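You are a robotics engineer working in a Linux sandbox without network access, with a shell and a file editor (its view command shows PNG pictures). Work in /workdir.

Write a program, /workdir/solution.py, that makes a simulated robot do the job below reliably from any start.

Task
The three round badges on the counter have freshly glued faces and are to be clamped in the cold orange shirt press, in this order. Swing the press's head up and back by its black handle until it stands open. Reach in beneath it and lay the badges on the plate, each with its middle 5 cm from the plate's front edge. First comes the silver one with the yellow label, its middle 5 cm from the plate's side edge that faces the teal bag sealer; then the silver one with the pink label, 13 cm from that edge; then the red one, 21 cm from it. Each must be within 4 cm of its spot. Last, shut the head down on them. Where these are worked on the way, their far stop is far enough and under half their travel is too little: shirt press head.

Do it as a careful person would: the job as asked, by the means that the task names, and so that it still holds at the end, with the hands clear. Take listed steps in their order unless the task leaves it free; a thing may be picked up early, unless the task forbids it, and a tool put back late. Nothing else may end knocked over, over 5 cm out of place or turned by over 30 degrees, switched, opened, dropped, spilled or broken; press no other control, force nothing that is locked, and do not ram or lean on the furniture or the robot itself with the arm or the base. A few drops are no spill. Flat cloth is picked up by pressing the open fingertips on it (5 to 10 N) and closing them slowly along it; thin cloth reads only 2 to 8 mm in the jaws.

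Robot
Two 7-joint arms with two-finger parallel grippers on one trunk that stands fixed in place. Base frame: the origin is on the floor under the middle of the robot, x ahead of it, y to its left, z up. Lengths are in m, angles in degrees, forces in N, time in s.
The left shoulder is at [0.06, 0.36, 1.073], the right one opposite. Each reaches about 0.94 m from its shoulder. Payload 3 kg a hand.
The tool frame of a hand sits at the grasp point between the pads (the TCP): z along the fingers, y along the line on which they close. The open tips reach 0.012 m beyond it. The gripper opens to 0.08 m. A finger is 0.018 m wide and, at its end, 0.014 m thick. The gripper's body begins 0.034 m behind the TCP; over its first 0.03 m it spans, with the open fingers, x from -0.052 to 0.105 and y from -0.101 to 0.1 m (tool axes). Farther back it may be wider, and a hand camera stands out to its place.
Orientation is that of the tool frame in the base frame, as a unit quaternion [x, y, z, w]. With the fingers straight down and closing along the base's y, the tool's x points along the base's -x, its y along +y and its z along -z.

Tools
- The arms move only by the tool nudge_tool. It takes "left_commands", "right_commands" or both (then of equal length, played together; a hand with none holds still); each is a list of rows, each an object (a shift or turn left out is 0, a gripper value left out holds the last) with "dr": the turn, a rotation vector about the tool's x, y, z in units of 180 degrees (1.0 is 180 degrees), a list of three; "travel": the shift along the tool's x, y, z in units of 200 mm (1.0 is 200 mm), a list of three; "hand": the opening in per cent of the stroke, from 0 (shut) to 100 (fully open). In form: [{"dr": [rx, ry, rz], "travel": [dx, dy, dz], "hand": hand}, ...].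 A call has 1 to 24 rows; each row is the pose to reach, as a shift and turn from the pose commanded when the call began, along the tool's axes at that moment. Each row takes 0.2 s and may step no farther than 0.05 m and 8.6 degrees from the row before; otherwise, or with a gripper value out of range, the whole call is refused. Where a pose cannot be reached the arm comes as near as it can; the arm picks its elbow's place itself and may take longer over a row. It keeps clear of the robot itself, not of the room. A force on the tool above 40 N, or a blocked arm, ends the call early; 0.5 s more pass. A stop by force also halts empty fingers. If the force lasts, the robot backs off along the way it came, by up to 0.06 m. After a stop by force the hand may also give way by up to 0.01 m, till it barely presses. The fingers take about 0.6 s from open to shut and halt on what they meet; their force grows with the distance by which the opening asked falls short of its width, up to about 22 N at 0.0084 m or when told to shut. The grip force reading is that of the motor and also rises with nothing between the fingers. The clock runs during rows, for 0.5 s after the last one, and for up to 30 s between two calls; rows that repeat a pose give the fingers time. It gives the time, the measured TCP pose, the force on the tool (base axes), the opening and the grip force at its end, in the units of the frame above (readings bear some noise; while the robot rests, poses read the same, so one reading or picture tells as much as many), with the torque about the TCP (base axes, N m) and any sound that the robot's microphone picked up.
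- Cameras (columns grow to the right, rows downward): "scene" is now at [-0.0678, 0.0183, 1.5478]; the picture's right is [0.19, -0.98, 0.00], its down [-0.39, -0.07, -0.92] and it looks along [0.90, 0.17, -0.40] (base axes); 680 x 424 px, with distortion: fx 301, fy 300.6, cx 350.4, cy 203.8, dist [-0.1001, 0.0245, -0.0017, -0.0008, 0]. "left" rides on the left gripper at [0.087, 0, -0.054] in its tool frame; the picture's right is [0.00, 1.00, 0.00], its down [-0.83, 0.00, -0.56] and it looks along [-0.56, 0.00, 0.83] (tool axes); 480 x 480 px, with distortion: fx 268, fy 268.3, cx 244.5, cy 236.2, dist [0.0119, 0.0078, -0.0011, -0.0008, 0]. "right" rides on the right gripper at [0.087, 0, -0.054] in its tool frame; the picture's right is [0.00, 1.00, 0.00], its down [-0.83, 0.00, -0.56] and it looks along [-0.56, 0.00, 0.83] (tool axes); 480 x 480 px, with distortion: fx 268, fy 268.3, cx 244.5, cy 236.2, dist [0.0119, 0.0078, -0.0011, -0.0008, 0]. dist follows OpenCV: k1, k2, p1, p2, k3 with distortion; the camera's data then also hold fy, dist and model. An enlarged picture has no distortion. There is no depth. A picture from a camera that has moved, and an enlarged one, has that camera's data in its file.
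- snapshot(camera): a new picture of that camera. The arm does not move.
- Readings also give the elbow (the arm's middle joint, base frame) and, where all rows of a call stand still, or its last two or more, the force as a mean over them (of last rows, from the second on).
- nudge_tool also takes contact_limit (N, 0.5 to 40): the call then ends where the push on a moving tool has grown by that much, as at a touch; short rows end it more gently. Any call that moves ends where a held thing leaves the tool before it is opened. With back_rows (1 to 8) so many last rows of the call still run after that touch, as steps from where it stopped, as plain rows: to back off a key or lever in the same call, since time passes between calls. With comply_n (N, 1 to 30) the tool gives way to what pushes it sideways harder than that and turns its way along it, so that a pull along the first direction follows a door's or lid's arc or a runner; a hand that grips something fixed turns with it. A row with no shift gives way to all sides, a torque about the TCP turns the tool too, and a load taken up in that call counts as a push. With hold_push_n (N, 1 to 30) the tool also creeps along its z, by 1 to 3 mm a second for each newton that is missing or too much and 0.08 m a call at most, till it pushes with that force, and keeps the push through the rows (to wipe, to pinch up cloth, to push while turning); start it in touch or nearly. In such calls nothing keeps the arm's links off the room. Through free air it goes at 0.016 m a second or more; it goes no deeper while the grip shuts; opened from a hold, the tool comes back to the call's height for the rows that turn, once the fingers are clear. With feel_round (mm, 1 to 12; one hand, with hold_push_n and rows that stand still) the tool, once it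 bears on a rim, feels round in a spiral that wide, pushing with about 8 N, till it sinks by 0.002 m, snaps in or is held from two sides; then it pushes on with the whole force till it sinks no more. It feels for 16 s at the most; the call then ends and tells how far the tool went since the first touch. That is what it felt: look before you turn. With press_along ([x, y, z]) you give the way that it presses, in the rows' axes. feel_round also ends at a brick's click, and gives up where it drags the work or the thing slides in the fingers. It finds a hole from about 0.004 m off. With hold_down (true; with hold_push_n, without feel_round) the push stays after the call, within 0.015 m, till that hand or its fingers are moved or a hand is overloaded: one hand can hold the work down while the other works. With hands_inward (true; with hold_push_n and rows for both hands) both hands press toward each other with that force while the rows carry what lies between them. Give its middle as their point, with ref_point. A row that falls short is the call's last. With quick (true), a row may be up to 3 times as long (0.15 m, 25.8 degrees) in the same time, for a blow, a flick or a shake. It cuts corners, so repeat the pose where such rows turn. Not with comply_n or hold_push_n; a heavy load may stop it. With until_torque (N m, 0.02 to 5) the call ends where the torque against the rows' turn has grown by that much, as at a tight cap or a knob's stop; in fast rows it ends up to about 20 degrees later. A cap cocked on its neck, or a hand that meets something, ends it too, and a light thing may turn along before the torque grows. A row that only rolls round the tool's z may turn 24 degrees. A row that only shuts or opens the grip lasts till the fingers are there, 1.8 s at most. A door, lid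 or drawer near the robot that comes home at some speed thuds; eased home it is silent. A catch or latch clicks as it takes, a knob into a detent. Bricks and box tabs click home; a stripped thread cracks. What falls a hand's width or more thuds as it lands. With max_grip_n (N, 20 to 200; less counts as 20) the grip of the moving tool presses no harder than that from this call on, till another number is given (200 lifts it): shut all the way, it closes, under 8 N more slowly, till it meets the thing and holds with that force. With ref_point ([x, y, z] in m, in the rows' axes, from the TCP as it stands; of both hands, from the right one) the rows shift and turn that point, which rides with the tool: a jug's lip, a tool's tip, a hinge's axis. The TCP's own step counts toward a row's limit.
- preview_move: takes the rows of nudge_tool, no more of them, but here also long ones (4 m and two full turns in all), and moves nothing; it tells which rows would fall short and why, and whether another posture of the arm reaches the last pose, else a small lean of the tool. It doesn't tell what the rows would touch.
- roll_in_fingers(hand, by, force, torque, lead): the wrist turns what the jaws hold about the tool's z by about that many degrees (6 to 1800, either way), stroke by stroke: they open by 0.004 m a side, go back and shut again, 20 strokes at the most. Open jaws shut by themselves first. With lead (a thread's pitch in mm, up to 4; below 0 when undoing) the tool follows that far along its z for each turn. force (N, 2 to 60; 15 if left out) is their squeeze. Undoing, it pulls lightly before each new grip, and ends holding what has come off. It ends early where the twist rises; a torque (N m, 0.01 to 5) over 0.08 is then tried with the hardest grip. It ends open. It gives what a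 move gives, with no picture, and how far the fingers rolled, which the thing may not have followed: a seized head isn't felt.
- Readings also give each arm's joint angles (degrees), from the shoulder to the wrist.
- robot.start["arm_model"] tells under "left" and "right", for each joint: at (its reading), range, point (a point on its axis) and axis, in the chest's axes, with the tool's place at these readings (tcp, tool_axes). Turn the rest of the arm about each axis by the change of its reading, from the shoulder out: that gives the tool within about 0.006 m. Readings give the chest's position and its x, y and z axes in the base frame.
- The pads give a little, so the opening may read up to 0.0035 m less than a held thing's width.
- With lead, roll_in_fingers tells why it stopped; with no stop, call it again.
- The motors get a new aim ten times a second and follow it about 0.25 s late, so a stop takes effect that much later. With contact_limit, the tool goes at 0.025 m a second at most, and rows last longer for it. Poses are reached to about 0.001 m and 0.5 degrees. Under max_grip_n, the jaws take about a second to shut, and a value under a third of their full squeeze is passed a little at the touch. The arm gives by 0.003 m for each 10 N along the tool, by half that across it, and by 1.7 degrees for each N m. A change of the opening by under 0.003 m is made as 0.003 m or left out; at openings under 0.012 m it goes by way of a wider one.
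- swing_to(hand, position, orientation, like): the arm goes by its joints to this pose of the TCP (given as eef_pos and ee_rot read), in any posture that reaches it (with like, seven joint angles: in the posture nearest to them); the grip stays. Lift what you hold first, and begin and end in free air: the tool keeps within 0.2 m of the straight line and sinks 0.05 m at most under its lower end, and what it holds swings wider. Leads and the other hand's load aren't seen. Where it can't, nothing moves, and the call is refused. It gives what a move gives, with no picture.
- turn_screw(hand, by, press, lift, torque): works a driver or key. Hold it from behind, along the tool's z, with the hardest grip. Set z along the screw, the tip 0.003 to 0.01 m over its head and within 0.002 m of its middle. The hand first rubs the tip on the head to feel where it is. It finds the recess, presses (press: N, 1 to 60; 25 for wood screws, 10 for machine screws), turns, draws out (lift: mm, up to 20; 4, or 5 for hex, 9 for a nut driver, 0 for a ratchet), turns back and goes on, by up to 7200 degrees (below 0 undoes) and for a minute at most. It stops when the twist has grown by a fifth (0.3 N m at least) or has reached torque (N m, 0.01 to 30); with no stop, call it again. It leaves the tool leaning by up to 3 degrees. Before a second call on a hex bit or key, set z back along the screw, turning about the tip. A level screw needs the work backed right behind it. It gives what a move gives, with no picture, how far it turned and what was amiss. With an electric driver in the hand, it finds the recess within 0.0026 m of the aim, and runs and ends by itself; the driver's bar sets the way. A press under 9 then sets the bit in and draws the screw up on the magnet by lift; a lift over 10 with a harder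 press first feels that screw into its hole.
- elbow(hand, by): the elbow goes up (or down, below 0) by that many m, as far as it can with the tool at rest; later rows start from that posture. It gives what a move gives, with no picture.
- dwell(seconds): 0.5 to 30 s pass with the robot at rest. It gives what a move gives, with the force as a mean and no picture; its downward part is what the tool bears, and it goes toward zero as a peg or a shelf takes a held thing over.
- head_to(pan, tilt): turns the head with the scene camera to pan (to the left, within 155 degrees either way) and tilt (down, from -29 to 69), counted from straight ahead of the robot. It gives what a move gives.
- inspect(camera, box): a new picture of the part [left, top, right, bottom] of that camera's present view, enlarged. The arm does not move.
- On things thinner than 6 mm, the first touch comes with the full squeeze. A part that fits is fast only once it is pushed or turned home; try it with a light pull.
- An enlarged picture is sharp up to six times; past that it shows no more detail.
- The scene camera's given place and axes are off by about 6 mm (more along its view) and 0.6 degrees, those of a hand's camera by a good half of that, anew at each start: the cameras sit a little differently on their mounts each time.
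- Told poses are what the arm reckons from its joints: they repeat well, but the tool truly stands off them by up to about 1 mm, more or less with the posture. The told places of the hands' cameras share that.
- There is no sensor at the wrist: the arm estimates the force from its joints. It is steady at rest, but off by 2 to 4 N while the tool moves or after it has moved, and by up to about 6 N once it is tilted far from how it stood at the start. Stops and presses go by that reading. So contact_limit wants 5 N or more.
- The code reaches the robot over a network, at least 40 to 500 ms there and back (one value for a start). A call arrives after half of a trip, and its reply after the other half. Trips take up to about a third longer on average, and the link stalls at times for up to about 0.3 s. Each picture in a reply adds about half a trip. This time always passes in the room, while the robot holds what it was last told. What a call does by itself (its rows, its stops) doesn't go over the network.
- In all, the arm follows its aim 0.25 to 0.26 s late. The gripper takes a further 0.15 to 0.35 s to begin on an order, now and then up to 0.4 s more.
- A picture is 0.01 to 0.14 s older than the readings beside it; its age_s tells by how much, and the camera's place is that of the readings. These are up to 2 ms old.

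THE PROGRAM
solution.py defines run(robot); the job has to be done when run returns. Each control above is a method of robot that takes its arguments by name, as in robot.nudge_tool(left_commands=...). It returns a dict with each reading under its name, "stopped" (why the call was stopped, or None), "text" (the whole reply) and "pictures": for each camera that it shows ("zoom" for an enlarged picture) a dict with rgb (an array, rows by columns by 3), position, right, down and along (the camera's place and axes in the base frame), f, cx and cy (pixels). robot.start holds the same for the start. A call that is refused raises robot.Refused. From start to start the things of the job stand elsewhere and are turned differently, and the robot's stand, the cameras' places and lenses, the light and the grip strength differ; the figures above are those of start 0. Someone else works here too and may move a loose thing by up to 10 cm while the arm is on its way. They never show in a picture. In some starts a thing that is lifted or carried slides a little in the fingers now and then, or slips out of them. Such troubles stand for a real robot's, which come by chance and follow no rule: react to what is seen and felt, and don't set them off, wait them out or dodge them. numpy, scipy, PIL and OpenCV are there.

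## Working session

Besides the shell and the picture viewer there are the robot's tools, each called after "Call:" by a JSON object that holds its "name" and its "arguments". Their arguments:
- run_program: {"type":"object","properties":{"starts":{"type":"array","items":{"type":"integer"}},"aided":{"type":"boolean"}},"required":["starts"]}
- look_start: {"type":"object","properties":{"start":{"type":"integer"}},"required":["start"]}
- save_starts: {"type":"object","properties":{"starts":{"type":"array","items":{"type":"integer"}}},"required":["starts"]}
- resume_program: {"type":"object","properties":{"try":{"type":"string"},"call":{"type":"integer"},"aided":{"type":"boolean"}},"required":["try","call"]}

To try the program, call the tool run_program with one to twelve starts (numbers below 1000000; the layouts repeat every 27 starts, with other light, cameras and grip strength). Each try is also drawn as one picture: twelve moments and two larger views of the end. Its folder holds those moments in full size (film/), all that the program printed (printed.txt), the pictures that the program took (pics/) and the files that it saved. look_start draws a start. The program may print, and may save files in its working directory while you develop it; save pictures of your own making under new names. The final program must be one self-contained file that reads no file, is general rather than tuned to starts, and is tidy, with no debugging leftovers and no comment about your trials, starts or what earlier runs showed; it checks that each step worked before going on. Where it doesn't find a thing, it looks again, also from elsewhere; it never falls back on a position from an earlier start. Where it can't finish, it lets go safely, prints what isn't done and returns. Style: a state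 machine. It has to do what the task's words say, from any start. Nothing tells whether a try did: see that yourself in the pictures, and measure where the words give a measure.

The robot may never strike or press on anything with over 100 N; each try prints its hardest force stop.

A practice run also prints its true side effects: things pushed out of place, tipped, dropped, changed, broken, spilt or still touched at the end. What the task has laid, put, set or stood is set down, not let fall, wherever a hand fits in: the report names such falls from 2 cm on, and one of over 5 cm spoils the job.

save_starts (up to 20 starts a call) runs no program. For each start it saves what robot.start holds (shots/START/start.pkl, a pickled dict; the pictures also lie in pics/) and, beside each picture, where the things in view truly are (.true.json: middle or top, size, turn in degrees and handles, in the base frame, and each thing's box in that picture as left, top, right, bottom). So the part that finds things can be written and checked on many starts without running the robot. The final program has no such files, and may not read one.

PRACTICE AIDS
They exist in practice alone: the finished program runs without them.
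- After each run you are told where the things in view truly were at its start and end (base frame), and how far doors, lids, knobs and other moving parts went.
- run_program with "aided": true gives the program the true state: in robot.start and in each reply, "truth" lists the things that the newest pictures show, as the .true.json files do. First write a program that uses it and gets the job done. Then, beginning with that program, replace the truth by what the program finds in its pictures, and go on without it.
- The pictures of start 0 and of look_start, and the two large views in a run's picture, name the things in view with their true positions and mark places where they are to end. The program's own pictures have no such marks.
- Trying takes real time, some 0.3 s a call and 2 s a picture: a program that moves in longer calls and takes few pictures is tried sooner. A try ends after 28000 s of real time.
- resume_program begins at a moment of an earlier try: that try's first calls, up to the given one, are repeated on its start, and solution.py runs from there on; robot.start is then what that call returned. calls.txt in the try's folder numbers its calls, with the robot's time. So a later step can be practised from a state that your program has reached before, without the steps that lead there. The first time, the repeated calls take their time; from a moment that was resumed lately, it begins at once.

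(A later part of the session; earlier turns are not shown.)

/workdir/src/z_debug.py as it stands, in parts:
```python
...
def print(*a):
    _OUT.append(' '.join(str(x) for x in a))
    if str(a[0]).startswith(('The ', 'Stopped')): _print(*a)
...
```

Call:
{"name": "run_program", "arguments": {"starts": [1024,1025,1026]}}

```text
start 1024: the program ran to its end; ended at 218 s after 130 calls; force stops 20, the hardest at 46 N; side effects: none; picture: runs/026_start1024/film.png
truly, at the start (base frame, m): shirt press head middle [0.762, -0.135, 0.979], turned to -0.0 degrees (shut 0.0, open 55.0); badge blank middle [0.765, 0.367, 0.883], turned 87.0 degrees; shirt press platen top [0.748, -0.135, 0.955], turned -90.0 degrees; badge blank middle [0.75, 0.463, 0.883], turned 134.0 degrees; pin badge middle [0.569, 0.555, 0.883], turned 123.0 degrees
truly, at the end (base frame, m): shirt press head middle [0.762, -0.135, 0.982], turned to 0.7 degrees (shut 0.0, open 55.0); badge blank middle [0.613, 0.005, 0.958], turned 53.0 degrees; shirt press platen top [0.748, -0.135, 0.955], turned -90.0 degrees; badge blank middle [0.618, -0.077, 0.958], turned 67.0 degrees; pin badge middle [0.617, -0.157, 0.958], turned 41.0 degrees
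truly, parts that move: shirt press head turns from 0 (shut) to 55 (open) degrees: -0 at the start, -0 to 55 on the way, 0.7 at the end; shirt press heat knob turns from 0 (shut) to 120 (open) degrees: 0 at the start, 0 to 0 on the way, 0 at the end; shirt press power switch turns from -7 (shut) to 7 (open) degrees: -7 at the start, -7 to -7 on the way, -7 at the end; bag sealer timer knob turns from 0 (shut) to 270 (open) degrees: -0 at the start, -0 to -0 on the way, -0 at the end; bag sealer power switch turns from -7 (shut) to 7 (open) degrees: -7 at the start, -7 to -7 on the way, -7 at the end; bag sealer bar turns from 0 (shut) to 20 (open) degrees: -0 at the start, -0 to -0 on the way, -0 at the end; badge press lever turns from 0 (shut) to 53 (open) degrees: -0 at the start, -0 to -0 on the way, -0 at the end; packing counter first bay top drawer slides from 0 (shut) to 381 (open) mm: 0 at the start, 0 to 0 on the way, 0 at the end
The three badges are clamped in the press.

start 1025: the program ran to its end; ended at 244 s after 138 calls; force stops 30, the hardest at 44 N; side effects: none; picture: runs/026_start1025/film.png
truly, at the start (base frame, m): shirt press head middle [0.444, -0.634, 0.979], turned to -0.0 degrees (shut 0.0, open 55.0); badge blank middle [0.708, -0.336, 0.883], turned -119.0 degrees; shirt press platen top [0.434, -0.624, 0.955], turned -135.0 degrees; badge blank middle [0.823, -0.227, 0.883], turned -22.0 degrees; pin badge middle [0.773, -0.082, 0.883], turned 45.0 degrees
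truly, at the end (base frame, m): shirt press head middle [0.443, -0.634, 0.982], turned to 0.7 degrees (shut 0.0, open 55.0); badge blank middle [0.435, -0.433, 0.958], turned -132.0 degrees; shirt press platen top [0.434, -0.624, 0.955], turned -135.0 degrees; badge blank middle [0.381, -0.489, 0.958], turned -15.0 degrees; pin badge middle [0.325, -0.548, 0.958], turned 40.0 degrees
truly, parts that move: shirt press head turns from 0 (shut) to 55 (open) degrees: -0 at the start, -0 to 55 on the way, 0.7 at the end; shirt press heat knob turns from 0 (shut) to 120 (open) degrees: 0 at the start, 0 to 0 on the way, 0 at the end; shirt press power switch turns from -7 (shut) to 7 (open) degrees: -7 at the start, -7 to -7 on the way, -7 at the end; bag sealer timer knob turns from 0 (shut) to 270 (open) degrees: -0 at the start, -0 to -0 on the way, -0 at the end; bag sealer power switch turns from -7 (shut) to 7 (open) degrees: -7 at the start, -7 to -7 on the way, -7 at the end; bag sealer bar turns from 0 (shut) to 20 (open) degrees: -0 at the start, -0 to -0 on the way, -0 at the end; badge press lever turns from 0 (shut) to 53 (open) degrees: -0 at the start, -0 to -0 on the way, -0 at the end
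The three badges are clamped in the press.

start 1026: the program ran to its end; ended at 206 s after 120 calls; force stops 15, the hardest at 47 N; side effects: none; picture: runs/026_start1026/film.png
truly, at the start (base frame, m): shirt press head middle [0.762, -0.185, 0.979], turned to -0.0 degrees (shut 0.0, open 55.0); badge blank middle [0.573, 0.442, 0.883], turned -178.0 degrees; shirt press platen top [0.748, -0.185, 0.955], turned -90.0 degrees; badge blank middle [0.641, 0.226, 0.883], turned -105.0 degrees; pin badge middle [0.62, 0.532, 0.883], turned -84.0 degrees
truly, at the end (base frame, m): shirt press head middle [0.762, -0.185, 0.982], turned to 0.7 degrees (shut 0.0, open 55.0); badge blank middle [0.615, -0.046, 0.958], turned 137.0 degrees; shirt press platen top [0.748, -0.185, 0.955], turned -90.0 degrees; badge blank middle [0.616, -0.126, 0.958], turned -153.0 degrees; pin badge middle [0.618, -0.206, 0.958], turned 139.0 degrees
truly, parts that move: shirt press head turns from 0 (shut) to 55 (open) degrees: -0 at the start, -0 to 55 on the way, 0.7 at the end; shirt press heat knob turns from 0 (shut) to 120 (open) degrees: 0 at the start, 0 to 0 on the way, 0 at the end; shirt press power switch turns from -7 (shut) to 7 (open) degrees: -7 at the start, -7 to -7 on the way, -7 at the end; bag sealer power switch turns from -7 (shut) to 7 (open) degrees: -7 at the start, -7 to -7 on the way, -7 at the end; bag sealer timer knob turns from 0 (shut) to 270 (open) degrees: -0 at the start, -0 to -0 on the way, -0 at the end; badge press lever turns from 0 (shut) to 53 (open) degrees: -0 at the start, -0 to -0 on the way, -0 at the end; bag sealer bar turns from 0 (shut) to 20 (open) degrees: -0 at the start, -0 to -0 on the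 way, -0 at the end; packing counter first bay top drawer slides from 0 (shut) to 381 (open) mm: 0 at the start, 0 to 0 on the way, 0 at the end
The three badges are clamped in the press.
```

```bash
cd /workdir && for s in 1012 1013 1015; do echo $s; ls runs/025_start$s/pics | grep png | tr '\n' ' '; echo; done; tail -30 runs/025_start1013/calls.txt | cut -c1-160
```

```text
1012
000_left.png 000_right.png 000_scene.png 005_right.png 007_right.png 042_right.png 046_zoom.png 048_right.png 052_right.png 071_right.png 074_right.png 079_right.png 099_right.png 101_right.png 104_right.png 123_right.png 132_zoom.png 145_right.png 
1013
000_left.png 000_right.png 000_scene.png 005_right.png 007_right.png 044_right.png 046_zoom.png 049_left.png 052_left.png 072_left.png 074_left.png 078_left.png 094_left.png 096_left.png 100_left.png 118_left.png 121_left.png 124_left.png 137_left.png 139_left.png 142_left.png 161_left.png 169_zoom.png 182_right.png 
1015
000_left.png 000_right.png 000_scene.png 005_right.png 051_right.png 053_zoom.png 056_left.png 059_left.png 079_left.png 082_left.png 085_left.png 098_left.png 100_left.png 104_left.png 117_left.png 120_left.png 139_left.png 141_left.png 144_left.png 163_left.png 171_zoom.png 184_right.png 
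124 178.8 s nudge_tool
125 181.0 s nudge_tool
126 182.2 s nudge_tool
127 185.2 s nudge_tool
128 186.0 s nudge_tool
129 189.3 s nudge_tool
130 191.1 s nudge_tool
131 192.1 s nudge_tool
132 193.1 s nudge_tool
133 195.7 s nudge_tool
134 195.7 s snapshot
135 199.9 s nudge_tool
136 200.7 s nudge_tool
137 206.1 s nudge_tool
138 207.6 s nudge_tool
139 209.3 s nudge_tool
140 210.9 s nudge_tool
141 211.0 s inspect
142 212.6 s nudge_tool
143 218.0 s nudge_tool
144 220.0 s nudge_tool
145 224.4 s nudge_tool
146 225.8 s nudge_tool
147 226.8 s nudge_tool
148 227.8 s nudge_tool
149 229.2 s nudge_tool
150 234.6 s nudge_tool
151 236.6 s nudge_tool
152 236.7 s snapshot
153 238.5 s nudge_tool
```

```bash
cd /workdir && python3 - <<'E'
import glob, json, numpy as np
from PIL import Image, ImageDraw
dirs = sorted(glob.glob('runs/02[456]_start10*'), key=lambda d:int(d.split('start')[1]))
tiles=[]
for d in dirs:
    z = sorted(glob.glob(d+'/pics/*_zoom.png'))[-1]
    im = Image.open(z).convert('RGB')
    print(d, z.split('/')[-1], im.size)
    w=400; h=int(im.size[1]*w/im.size[0])
    im=im.resize((w,h), Image.LANCZOS)
    t=Image.new('RGB',(400,260)); t.paste(im,(0,(260-h)//2))
    ImageDraw.Draw(t).text((4,4), d.split('start')[1], fill=(255,255,0))
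    tiles.append(t)
M=Image.new('RGB',(400*4,260*7))
for i,t in enumerate(tiles): M.paste(t,((i%4)*400,(i//4)*260))
M.save('/tmp/final_plates.png')
E
grep -h -i "slipped\|face down\|not done\|isn't" runs/02[456]_start10*/printed.txt | sort | uniq -c; grep -l slipped runs/02[456]_start10*/printed.txt; md5sum solution.py runs/02[456]_start10*/solution.py | awk '{print $1}' | sort | uniq -c
```

```text
runs/024_start1000 144_zoom.png (680, 423)
runs/024_start1001 130_zoom.png (680, 423)
runs/024_start1002 156_zoom.png (680, 423)
runs/024_start1003 129_zoom.png (680, 423)
runs/024_start1004 171_zoom.png (680, 423)
runs/024_start1005 149_zoom.png (680, 423)
runs/024_start1006 138_zoom.png (680, 423)
runs/024_start1007 135_zoom.png (680, 423)
runs/024_start1008 138_zoom.png (680, 423)
runs/024_start1009 138_zoom.png (680, 423)
runs/024_start1010 143_zoom.png (680, 423)
runs/024_start1011 142_zoom.png (680, 423)
runs/025_start1012 132_zoom.png (680, 423)
runs/025_start1013 169_zoom.png (680, 423)
runs/025_start1014 136_zoom.png (680, 423)
runs/025_start1015 171_zoom.png (680, 423)
runs/025_start1016 132_zoom.png (680, 423)
runs/025_start1017 135_zoom.png (680, 423)
runs/025_start1018 157_zoom.png (680, 423)
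runs/025_start1019 147_zoom.png (680, 423)
runs/025_start1020 140_zoom.png (680, 423)
runs/025_start1021 146_zoom.png (680, 423)
runs/025_start1022 130_zoom.png (680, 423)
runs/025_start1023 134_zoom.png (680, 423)
runs/026_start1024 145_zoom.png (680, 423)
runs/026_start1025 157_zoom.png (680, 423)
runs/026_start1026 133_zoom.png (680, 423)
      5 The pink badge slipped out of the fingers.
      3 The red badge slipped out of the fingers.
      1 The yellow badge slipped out of the fingers.
runs/024_start1002/printed.txt
runs/024_start1004/printed.txt
runs/024_start1005/printed.txt
runs/025_start1013/printed.txt
runs/025_start1015/printed.txt
runs/025_start1018/printed.txt
     28 a65eabaf972685d7083b844acf1a70ce
```

View /tmp/final_plates.png

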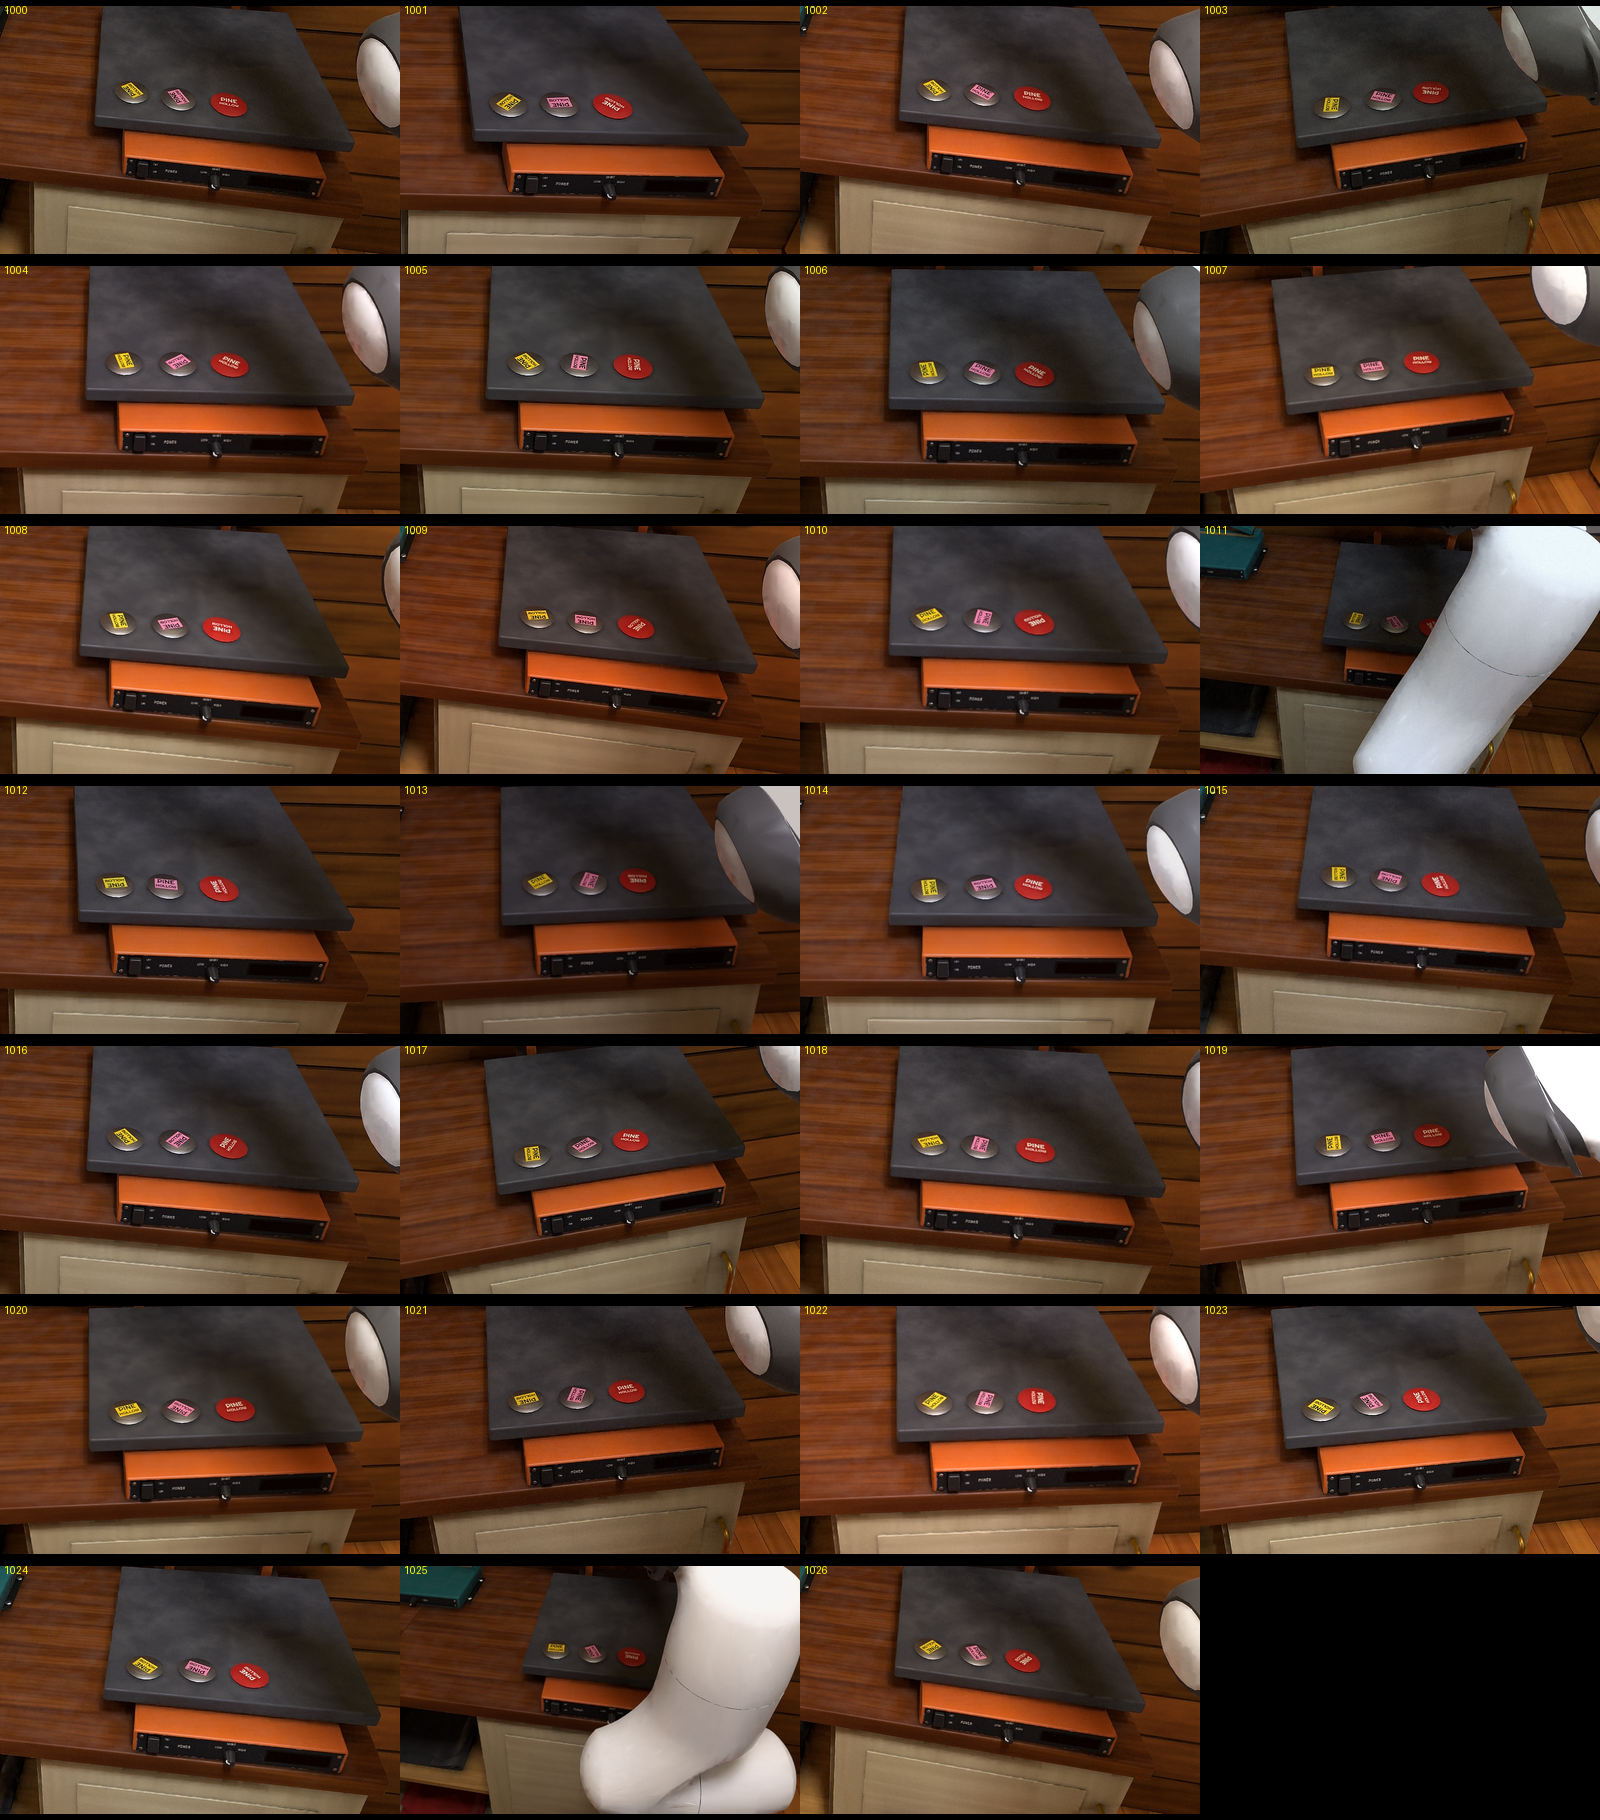

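```bash
cd /workdir && sed -n 1,570p solution.py
```

```text
"""Clamp three badges in the shirt press: open it, lay the badges on the plate, shut it."""
from collections import Counter, namedtuple
from contextlib import suppress
from functools import cached_property

import cv2
import numpy as np
from scipy.optimize import least_squares
from scipy.spatial.transform import Rotation

UP = np.array([0.0, 0.0, 1.0])

# The robot (metres, degrees, newtons).
SHOULDERS = {"left": np.array([0.06, 0.36, 1.073]), "right": np.array([0.06, -0.36, 1.073])}
MIRROR = {"left": -1.0, "right": 1.0}
FINGERS_DOWN = np.diag([-1.0, 1.0, -1.0])
TIP, FINGER_HALF_WIDTH = 0.012, 0.009
FINGER_OUT = 0.047              # middle of an open finger from the TCP
WRIST = (0.207, 0.088)          # wrist centre behind the TCP, and beside the tool's axis
ARM_SPAN = (0.235, 0.705)       # shoulder to wrist centre, folded and nearly stretched
TWIST_RANGE = (-100.0, 190.0)   # turn of the hanging right hand from its arm's direction
REST_JOINTS = [0, -20, 0, 80, 0, 115, 0]
OPEN, SHUT = 100, 0
MOST_ROWS, LONGEST_ROW = 24, (0.0495, 8.4)
# Balls that stand for the open fingers, the gripper, the wrist and the camera: place in the tool frame, and radius.
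HAND = np.array([[0.0, across, -0.024, 0.012] for across in (-0.052, 0.052)]
                + [[0.0, across, -0.056, 0.023] for across in (-0.08, -0.04, 0.0, 0.04, 0.08)]
                + [[0.0, across, -0.09, 0.03] for across in (-0.07, 0.0, 0.07)]
                + [[0.0, 0.0, behind, 0.055] for behind in (-0.14, -0.19, -0.235)]
                + [[0.088, 0.0, -0.064, 0.022], [-0.035, 0.0, -0.062, 0.02]])

# The press, in its own axes: from the hinge backwards, to the left, and up.
BAR = np.array([-0.375, 0.0, 0.053])
BAR_RADIUS, POST = 0.010, 0.080
FRONT, REAR, HALF_WIDTH = -0.434, -0.056, 0.197
HEAD_TOP, PAINT_EDGE, HEAD_UNDER = -0.010, -0.025, -0.045
PLATE_TOP, COUNTER = -0.045, -0.120
PLATE = (-0.428, -0.068, 0.190)     # front, rear and half width of the plate
LABEL = (-0.314, -0.273, 0.061)     # the same of the warning label
HINGE_ARM = (-0.221, 0.086)         # front and half width of the black arm that carries the head
BASE_BOX = np.array([[-0.48, -HALF_WIDTH, COUNTER - 0.1], [0.05, HALF_WIDTH, PLATE_TOP]])
HEAD_BOX = np.array([[FRONT, -HALF_WIDTH, HEAD_UNDER], [0.0, HALF_WIDTH, BAR[2]]])
FAR_STOP = 55.0
LANE, ASIDE = -0.378, 0.33          # a hanging hand clears the open head before the one or beyond the other
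BESIDE = 0.27                       # a hand on its way down to the counter clears the plate's side here
TRAVEL_HEIGHT = 0.05

# The badges, in their order, with the distance of each from the plate's side edge.
BADGES = {"yellow": 0.05, "pink": 0.13, "red": 0.21}
FROM_FRONT = 0.05
BADGE_RADIUS, RIM_HEIGHT, FACE_HEIGHT = 0.029, 0.002, 0.008
LIFT = 0.025                        # a badge is carried this high over the counter and the plate
FEEL_DEPTH = 0.018                  # a surface is felt for this far below where it should be
ON_SPOT = 0.02


class GiveUp(Exception):
    """The job cannot be finished."""


# Geometry

def sin(degrees):
    return np.sin(np.radians(degrees))


def cos(degrees):
    return np.cos(np.radians(degrees))


def turn(axis, degrees):
    return Rotation.from_euler(axis, degrees, degrees=True).as_matrix()


def wrap(degrees):
    return (degrees + 180.0) % 360.0 - 180.0


def bearing(vector):
    return float(np.degrees(np.arctan2(vector[1], vector[0])))


def direction(degrees):
    """The level unit vector, or vectors, with this bearing."""
    return np.stack([cos(degrees), sin(degrees), 0.0 * degrees], -1)


def apart(a, b):
    """Distance over the ground."""
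    return np.linalg.norm(np.subtract(a, b)[..., :2], axis=-1)


def at_height(point, height):
    return np.array([point[0], point[1], height])


def grid(centre, reach, cell):
    """A level square of points round the centre; rows run along x, columns along y."""
    steps = np.arange(-round(reach / cell), round(reach / cell) + 1) * cell
    x, y = np.meshgrid(steps, steps, indexing="ij")
    return np.stack([x, y, np.zeros_like(x)], -1) + centre


def box_distance(points, box):
    return np.linalg.norm(points - np.clip(points, *box), axis=-1)


def hanging(yaw, lean=0.0):
    """Fingers down, leaning towards the direction yaw, the camera on the other side."""
    return turn("z", yaw) @ turn("y", -lean) @ FINGERS_DOWN


def touch_height(lean):
    """How high the TCP of a hanging hand is over a surface that its fingertips touch."""
    return TIP * cos(lean) + FINGER_HALF_WIDTH * abs(sin(lean))


def between(start, end, step, angle=7.5):
    """Poses from start (left out) to end, at most step and angle apart."""
    (p0, r0), (p1, r1) = start, end
    twist = Rotation.from_matrix(r0.T @ r1).as_rotvec()
    count = int(np.ceil(max(np.linalg.norm(p1 - p0) / step, np.degrees(np.linalg.norm(twist)) / angle, 1.0)))
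    return [(p0 + (p1 - p0) * k / count, r0 @ Rotation.from_rotvec(twist * k / count).as_matrix())
            for k in range(1, count + 1)]


# The robot

class Link:
    """The robot's controls, its newest readings and its newest scene picture."""

    def __init__(self, robot):
        self.robot = robot
        self.readings = robot.start
        self.scene = View(robot.start["pictures"]["scene"])

    def call(self, control, **arguments):
        self.readings = getattr(self.robot, control)(**arguments)
        return self.readings

    def snapshot(self, camera):
        return View(self.robot.snapshot(camera=camera)["pictures"][camera])

    def turn_head(self, pan, tilt):
        self.call("head_to", pan=float(np.clip(pan, -150.0, 150.0)), tilt=float(np.clip(tilt, -25.0, 65.0)))
        self.scene = self.snapshot("scene")
        return self.scene

    def watch(self, points):
        """An enlarged scene picture that takes in the points."""
        points = np.reshape(points, (-1, 3))
        if not self.scene.holds(self.scene.project(points), 10.0).all():
            way = points.mean(0) - self.scene.position
            self.turn_head(bearing(way), np.degrees(np.arctan2(-way[2], np.hypot(way[0], way[1]))))
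        pixels = self.scene.project(points)
        box = np.clip([pixels.min(0) - 10.0, pixels.max(0) + 10.0], 0.0, self.scene.size)
        return View(self.robot.inspect(camera="scene", box=[int(edge) for edge in box.ravel()])["pictures"]["zoom"])


class Arm:
    """One arm, moved by poses (place and axes of the tool) in the base frame."""

    def __init__(self, link, side):
        self.link, self.side = link, side
        self.shoulder, self.mirror = SHOULDERS[side], MIRROR[side]
        self.rest = self.shoulder + [0.32, -0.04 * self.mirror, 0.35]
        self.aim = self.pose
        self.mount = mount_error(View(link.readings["pictures"][side]), self.aim)

    def snapshot(self):
        view = self.link.snapshot(self.side)
        view.position += self.mount @ view.axes
        return view

    def reading(self, name):
        return np.array(self.link.readings[f"{self.side}_{name}"])

    @property
    def pose(self):
        return self.reading("eef_pos"), Rotation.from_quat(self.reading("ee_rot")).as_matrix()

    @property
    def yaw(self):
        return bearing(self.aim[1][:, 1]) - 90.0

    @property
    def lean(self):
        return float(np.degrees(np.arcsin(-self.aim[1][2, 0])))

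    @property
    def holds_badge(self):
        return abs(self.reading("grip_width") - 2.0 * BADGE_RADIUS) < 0.009

    def heading(self, point):
        return bearing(point - self.shoulder)

    def twist(self, point, yaw):
        """The hand's turn from the arm's direction, counted within the wrist's range."""
        middle = np.mean(TWIST_RANGE) * self.mirror
        return wrap(yaw - self.heading(point) - middle) + middle

    def stretch(self, point, frame):
        """How far the wrist's centre is from the shoulder in this pose."""
        x, y, z = (point - self.shoulder) @ frame
        return float(np.hypot(np.hypot(x, y) - WRIST[1], z - WRIST[0]))

    def within_reach(self, point, frame):
        """The pose, drawn back towards the shoulder as far as is needed to reach it."""
        outward = direction(self.heading(point))
        while self.stretch(point, frame) > ARM_SPAN[1] and apart(point, self.shoulder) > 0.3:
            point = point - 0.002 * outward
        return point, frame

    def rows(self, poses, grip):
        p0, r0 = self.aim
        rows = [{"travel": (r0.T @ (p - p0) / 0.2).tolist(),
                 "dr": (Rotation.from_matrix(r0.T @ r).as_rotvec() / np.pi).tolist()} for p, r in poses]
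        return rows if grip is None else [dict(row, hand=grip) for row in rows]

    def move(self, poses, step=0.04, grip=None, **options):
        """Go through the poses. Returns why the arm was stopped, or None."""
        path = [pose for start, end in zip([self.aim] + poses, poses) for pose in between(start, end, step)]
        while path:
            path = between(self.aim, path[0], *LONGEST_ROW) + path[1:]
            part, path = path[:MOST_ROWS], path[MOST_ROWS:]
            reply = self.link.call("nudge_tool", **{f"{self.side}_commands": self.rows(part, grip)}, **options)
            self.aim = self.pose if reply["stopped"] or self.fell_short(part[-1]) else part[-1]
            if reply["stopped"]:
                return reply["stopped"]
        return None

    def fell_short(self, pose):
        """Whether the tool stands off the pose although nothing pushes it."""
        off = len(between(self.pose, pose, 0.003, 1.5)) > 1
        return off and np.linalg.norm(self.reading("wrist_force")) < 10.0

    def shift(self, offset, **options):
        return self.move([(self.aim[0] + offset, self.aim[1])], **options)

        return self.move([self.aim] * 4, grip=opening)

    def hang(self, point, yaw, lean=0.0, step=0.04, **options):
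        """Go straight to a hanging pose, turning the way that the wrist allows."""
        start = np.r_[self.aim[0], self.twist(self.aim[0], self.yaw), self.lean]
        end = np.r_[point, self.twist(point, yaw), lean]
        count = int(np.ceil(max(np.linalg.norm((end - start)[:3]) / step, abs(end[3] - start[3]) / 6.0, 1.0)))
        poses = [self.within_reach(way[:3], hanging(self.heading(way[:3]) + way[3], way[4]))
                 for way in np.linspace(start, end, count + 1)[1:]]
        return self.move(poses, step=step * 1.1, **options)

    def feel_down(self, height):
        """Lower the hand gently to the touch. Returns how far above the expected height that came."""
        point, frame = self.aim
        self.move([(at_height(point, height + 0.012), frame)], step=0.015)
        for limit in (6.0, 9.0):
            self.move([(at_height(point, height - FEEL_DEPTH), frame)], step=0.0015, contact_limit=limit)
            if self.pose[0][2] < height + 0.005:
                break
        return self.pose[0][2] - height

    def park(self):
        """Hold the open hand up before the shoulder, with the elbow up."""
        self.hang(self.rest, 0.0, grip=OPEN)
        if np.abs(self.reading("joint angles") - REST_JOINTS)[[2, 4]].max() > 30.0:
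            with suppress(self.link.robot.Refused):
                self.link.call("swing_to", hand=self.side, position=self.rest.tolist(), like=REST_JOINTS,
                               orientation=Rotation.from_matrix(hanging(0.0)).as_quat().tolist())
            self.aim = self.pose


# The press and its handle

class Press:
    """Where the press stands: the middle of its hinge, and the direction from its front to its back."""

    def __init__(self, hinge, yaw):
        self.hinge, self.yaw = np.array(hinge, float), float(yaw)
        self.axes = turn("z", self.yaw)
        self.counter, self.plate = self.hinge[2] + COUNTER, self.hinge[2] + PLATE_TOP

    def place(self, local, angle=0.0):
        """Base-frame place of points of the press, or of its head when that is open by angle."""
        return self.hinge + np.asarray(local, float) @ (self.axes @ turn("y", angle)).T

    def local(self, points):
        return (points - self.hinge) @ self.axes

    def angle_at(self, bar):
        """How far the head is open when its handle's bar is at this place."""
        along, _, rise = self.local(bar)
        return float(np.degrees(np.arctan2(rise, -along) - np.arctan2(BAR[2], -BAR[0])))

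    def over_plate(self, point):
        """Whether a badge here would lie on the plate, if only on its edge."""
        along, across, _ = self.local(point)
        return PLATE[0] - 0.01 < along < PLATE[1] and abs(across) < PLATE[2] + 0.01

    def beneath(self, point):
        """The place on the plate, or else on the counter, straight under the point."""
        return at_height(point, self.plate if self.over_plate(point) else self.counter)

    def gate(self, point):
        """The place at travelling height from which a hand goes down to the point."""
        along, across, rise = self.local(point)
        if rise < PLATE_TOP - 0.02:
            across = np.sign(across) * max(abs(across), BESIDE)
        return self.place([min(along, LANE) if abs(across) < ASIDE else along, across, max(rise, TRAVEL_HEIGHT)])

    def corners(self, start, goal):
        """The places that lead from one gate to another round the front of the open head."""
        ends = self.local(np.array([start, goal]))
        if ends[:, 1].min() >= ASIDE or ends[:, 1].max() <= -ASIDE:
            return []
        return [self.place([LANE, np.sign(across) * ASIDE, rise])
                for along, across, rise in ends if along > LANE and abs(across) >= ASIDE]

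    def gap(self, points, frame):
        """The least room between the hand, at any of these places, and the open press or the counter."""
        balls = self.local(np.array(points)[:, None] + HAND[:, :3] @ frame.T)
        gaps = np.minimum(box_distance(balls, BASE_BOX), box_distance(balls @ turn("y", FAR_STOP), HEAD_BOX))
        return float(np.min(np.minimum(gaps, balls[..., 2] - COUNTER) - HAND[:, 3]))


class Hook:
    """One way for a hand to bear on the handle's bar while the head swings.

    pitch is a table of the head's angles and the fingers' angles to the head's normal, roll turns the
    jaws from along the bar, along is the TCP's place along the bar, and bar is the bar's place above
    the TCP and beyond it. The hand comes and goes lower by slack, with its jaws at the given opening.
    """

    def __init__(self, arm, press, pitch, roll, along, bar, slack, opening=OPEN):
        self.arm, self.press, self.pitch, self.slack, self.opening = arm, press, pitch, slack, opening
        self.roll, self.along = turn("z", -roll * arm.mirror), along * arm.mirror
        self.bar = np.array([bar[0], 0.0, bar[1]])
        self.yaw, self.lean = (90.0, 0.0) if abs(roll) > 45.0 else (179.0, -20.0)

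    def pose(self, angle, below=0.0, out=0.0):
        frame = hanging(self.press.yaw + 180.0, angle - np.interp(angle, *self.pitch))
        bar = self.press.place(BAR + [0.0, self.along, 0.0], angle)
        return bar - frame @ (self.bar + [below, 0.0, out]), frame @ self.roll

    @property
    def angle(self):
        """How far the head is open, by the hand's place."""
        point, frame = self.arm.pose
        return self.press.angle_at(point + frame @ self.roll.T @ self.bar)

    def arc(self, start, end, pace):
        count = int(max(1, np.ceil(abs(end - start) / pace)))
        return [self.pose(angle) for angle in np.linspace(start, end, count + 1)[1:]]

    def stand_off(self, angle):
        """A hanging pose in free air before and above the bar: place, yaw and lean."""
        offset = self.press.axes @ [-0.1 - 0.12 * sin(angle), 0.0, 0.14 * cos(angle)]
        return self.press.place(BAR, angle) + offset, self.press.yaw + self.yaw * self.arm.mirror, self.lean

    def come(self, angle, out=0.0):
        """Bring the hand to the bar. Returns whether it got there unhindered."""
        return not (self.arm.hang(*self.stand_off(angle), grip=self.opening)
                    or self.arm.move([self.pose(angle, self.slack, 0.075)])
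                    or self.arm.move([self.pose(angle, self.slack, out)], step=0.015))

    def feel_palm(self, angle):
        """Go on till the palm meets the bar, and count the bar's place from that touch."""
        if self.arm.move([self.pose(angle, self.slack, -0.02)], step=0.002, contact_limit=7.0):
            point, frame = self.pose(angle, self.slack)
            self.bar[2] += np.clip((point - self.arm.pose[0]) @ frame[:, 2] + 0.009, -0.01, 0.01)
        self.arm.move([self.pose(angle, self.slack, -0.004)])
        self.arm.move([self.pose(angle, -0.001, -0.004)], step=0.005)

    def raise_head(self, pace):
        """Lift in strokes, each as far as the arm's force allows, and creep up to the far stop."""
        stalls = 0
        for _ in range(90):
            before = self.angle
            if before < FAR_STOP - 11.0:
                arc = self.arc(before, FAR_STOP - 5.0, np.interp(before, [0.0, 30.0], pace))
            elif before < FAR_STOP - 4.0:
                arc = self.arc(before, FAR_STOP - 0.5, 1.0)
            else:
                arc = self.arc(before, min(before + 4.5, FAR_STOP + 3.5), 0.2)
            stopped = self.arm.move(arc, step=0.049)
            stalls = stalls + 1 if self.angle < before + 0.1 else 0
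            if (stopped and self.angle > FAR_STOP - 0.7) or stalls > (0 if before > FAR_STOP - 5.0 else 3):
                return

    def lower_head(self):
        """Swing the head down, and ease it home till it bears on the badges."""
        for _ in range(30):
            if self.angle > 5.0:
                self.arm.move(self.arc(self.angle, 4.0, 1.7))
        for limit in (12.0, 25.0, 40.0):
            self.arm.move(self.arc(self.angle, -2.5, 0.3), contact_limit=limit)
            if self.angle < 1.3:
                return

    def leave(self):
        """Take the hand off the bar, into free air."""
        angle = float(np.clip(self.angle, 0.0, FAR_STOP))
        point, yaw, lean = self.stand_off(angle)
        self.arm.set_grip(self.opening)
        self.arm.move([self.pose(angle, self.slack)], step=0.01)
        self.arm.move([self.pose(angle, self.slack, 0.08)])
        self.arm.move([(point, hanging(yaw, lean))])


# Pictures

class View:
    """A picture and its camera."""

    def __init__(self, picture):
        self.rgb = np.ascontiguousarray(picture["rgb"])
        self.position = np.array(picture["position"], float)
        self.axes = np.array([picture["right"], picture["down"], picture["along"]], float)
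        self.focal = np.array([picture["f"], picture.get("fy", picture["f"])], float)
        self.centre = np.array([picture["cx"], picture["cy"]], float)
        self.lens = np.array(picture.get("dist", np.zeros(5)), float)
        self.size = np.array(self.rgb.shape[1::-1], float)

    def project(self, points):
        """Pixels of the points; far outside the picture for those that the lens does not take in."""
        seen = (np.asarray(points, float) - self.position) @ self.axes.T
        depth = np.maximum(seen[..., 2], 1e-6)
        x, y = seen[..., 0] / depth, seen[..., 1] / depth
        outside = x * x + y * y > 3.5
        x, y = np.where(outside, 0.0, x), np.where(outside, 0.0, y)
        k1, k2, p1, p2, k3 = self.lens
        r2 = x * x + y * y
        gain = 1.0 + r2 * (k1 + r2 * (k2 + r2 * k3))
        bent = np.stack([x * gain + 2 * p1 * x * y + p2 * (r2 + 2 * x * x),
                         y * gain + 2 * p2 * x * y + p1 * (r2 + 2 * y * y)], -1)
        return np.where(outside[..., None], -1e4, bent * self.focal + self.centre)

    def holds(self, pixels, margin=1.0):
        return np.all((pixels >= margin) & (pixels <= self.size - 1.0 - margin), axis=-1)

    def sample(self, image, points):
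        """The image's values where the points show, and whether each is in the picture."""
        pixels = self.project(points)
        return pick(image, pixels), self.holds(pixels)

    @cached_property
    def colours(self):
        return cv2.GaussianBlur(self.rgb.astype(np.float32), (0, 0), 0.8)

    @cached_property
    def orange(self):
        """High on the press's paint, low on black, grey and yellow."""
        colours = self.colours
        return colours[..., 0] - colours[..., 1]

    @cached_property
    def tones(self):
        """Log brightness, log red to green and log blue to green: shade changes little but the first."""
        red, green, blue = np.moveaxis(np.log(self.colours + 6.0), -1, 0)
        return np.dstack([(red + green) / 2.0, red - green, blue - green])

    @cached_property
    def robot(self):
        """Where the robot's white shell hides the room."""
        colours = self.colours
        white = (colours.min(-1) > 0.6 * colours.max(-1)) & (colours.min(-1) > 85.0)
        white = cv2.morphologyEx(white.astype(np.uint8), cv2.MORPH_OPEN, np.ones((5, 5), np.uint8))
        return cv2.dilate(white, np.ones((5, 5), np.uint8)).astype(np.float32)


def pick(image, pixels):
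    """The image's values at a table of pixels."""
    pixels = pixels.astype(np.float32)
    return cv2.remap(image, pixels[..., 0], pixels[..., 1], cv2.INTER_LINEAR, borderMode=cv2.BORDER_REPLICATE)


def finger_edges():
    """Points on the outlines of the open fingers' white backs, and the way to the white at each."""
    points, ways = [], []
    for start, end, way in (((0.0493, 0.0095), (0.0493, -0.0015), (1.0, 0.0)),
                            ((0.0544, 0.0095), (0.0544, -0.0015), (-1.0, 0.0)),
                            ((0.0508, 0.0112), (0.0529, 0.0112), (0.0, -1.0)),
                            ((0.0565, -0.0066), (0.0627, -0.015), (-0.8, -0.6))):
        for side in (-1.0, 1.0):
            points += [[FINGER_HALF_WIDTH, side * y, z] for y, z in np.linspace(start, end, 5)]
            ways += [[0.0, side * way[0], way[1]]] * 5
    return np.array(points), np.array(ways)


def mount_error(view, pose):
    """How far a hand's camera sits from its told place, in its own axes, by the open fingers in its picture."""
    points, ways = finger_edges()
    points, ways = pose[0] + points @ pose[1].T, ways @ pose[1].T
    white = np.log(view.colours[..., 2] + 10.0)
    error = np.zeros(3)
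    for cell, count, span in ((0.0015, 12, 0.002), (0.0004, 6, 0.0006)):
        steps = np.arange(-count, count + 1) * cell
        errors = error + np.stack(np.meshgrid(steps, steps, steps), -1).reshape(-1, 3)
        inner, outer = (view.sample(white, points + way - errors[:, None])[0] for way in (span * ways, -span * ways))
        score = np.tanh(inner - outer).mean(1)
        error = errors[score.argmax()]
    return view.axes @ error if score.max() > 0.4 else np.zeros(3)


# Finding the press and the sealer

HEAD_MIDDLE = np.array([(FRONT + REAR) / 2, 0.0, HEAD_TOP])


def head_pattern(yaw, cell):
    """The shut head from above (1 where it is orange), and the part of that pattern that counts."""
    points = grid(np.zeros(3), 0.35, cell) @ turn("z", yaw) + HEAD_MIDDLE
    u, v = points[..., 0], np.abs(points[..., 1])
    paint = (u > FRONT) & (u < REAR) & (v < HALF_WIDTH)
    paint &= ~((u > HINGE_ARM[0]) & (v < HINGE_ARM[1]))
    paint &= ~((u > LABEL[0]) & (u < LABEL[1]) & (v < LABEL[2]))
    counts = (u > FRONT - 0.04) & (u < REAR + 0.05) & (v < HALF_WIDTH + 0.05)
    return paint.astype(np.float32), counts.astype(np.float32)


def match_head(view, centre, reach, cell, yaws, heights):
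    """The best match of the shut head's pattern to the picture: its score and the press."""
    layers = np.dstack([view.orange / 100.0, view.robot])
    patterns = [head_pattern(yaw, cell) for yaw in yaws]
    half = patterns[0][0].shape[0] // 2
    best = (-1.0, None)
    for height in heights:
        points = grid([centre[0], centre[1], height], reach + 0.35, cell)
        values, inside = view.sample(layers, points)
        seen = (inside & (values[..., 1] < 0.5)).astype(np.float32)
        orange = values[..., 0] * seen
        for yaw, (paint, counts) in zip(yaws, patterns):
            area, painted, total, squares, agreed = (
                cv2.matchTemplate(a, b, cv2.TM_CCORR) for a, b in
                ((seen, counts), (seen, paint), (orange, counts), (orange * orange, counts), (orange, paint)))
            area = np.maximum(area, 1.0)
            spread = np.maximum(squares - total ** 2 / area, 0.02 * area)
            spread *= np.maximum(painted - painted ** 2 / area, 0.1 * area)
            score = (agreed - total * painted / area) / np.sqrt(spread) * (area / counts.sum()) ** 0.3
            row, column = np.unravel_index(np.argmax(score), score.shape)
            if score[row, column] > best[0]:
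                middle = points[row + half, column + half]
                best = (float(score[row, column]), Press(middle - turn("z", yaw) @ HEAD_MIDDLE, yaw))
    return best


def find_press(view, near=None):
    """The shut press as roughly as its pattern tells, anywhere in reach or near a guess, or None."""
    if near is None:
        score, press = match_head(view, [0.3, 0.0], 1.0, 0.02, np.arange(-120, 121, 10), np.arange(0.84, 1.15, 0.05))
    else:
        middle = near.place(HEAD_MIDDLE)
        score, press = match_head(view, middle, 0.2, 0.01, near.yaw + np.arange(-30, 31, 6),
                                  middle[2] + np.arange(-0.09, 0.1, 0.03))
    middle = press.place(HEAD_MIDDLE)
    score, press = match_head(view, middle, 0.05, 0.005, press.yaw + np.arange(-6, 7, 2),
                              middle[2] + np.arange(-0.03, 0.035, 0.01))
    return press if score > 0.5 else None


def press_outlines(eye):
    """Points on the outlines of the shut head, as seen from the eye, and the way to the paint at each."""
    points, ways = [], []

    def edge(start, end, way, count):
        points.extend(np.linspace(start, end, count))
        ways.extend([way] * count)

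    def tube(start, end, count):
        for point in np.linspace(start, end, count):
            across = np.cross(np.subtract(end, start), point - eye)
```

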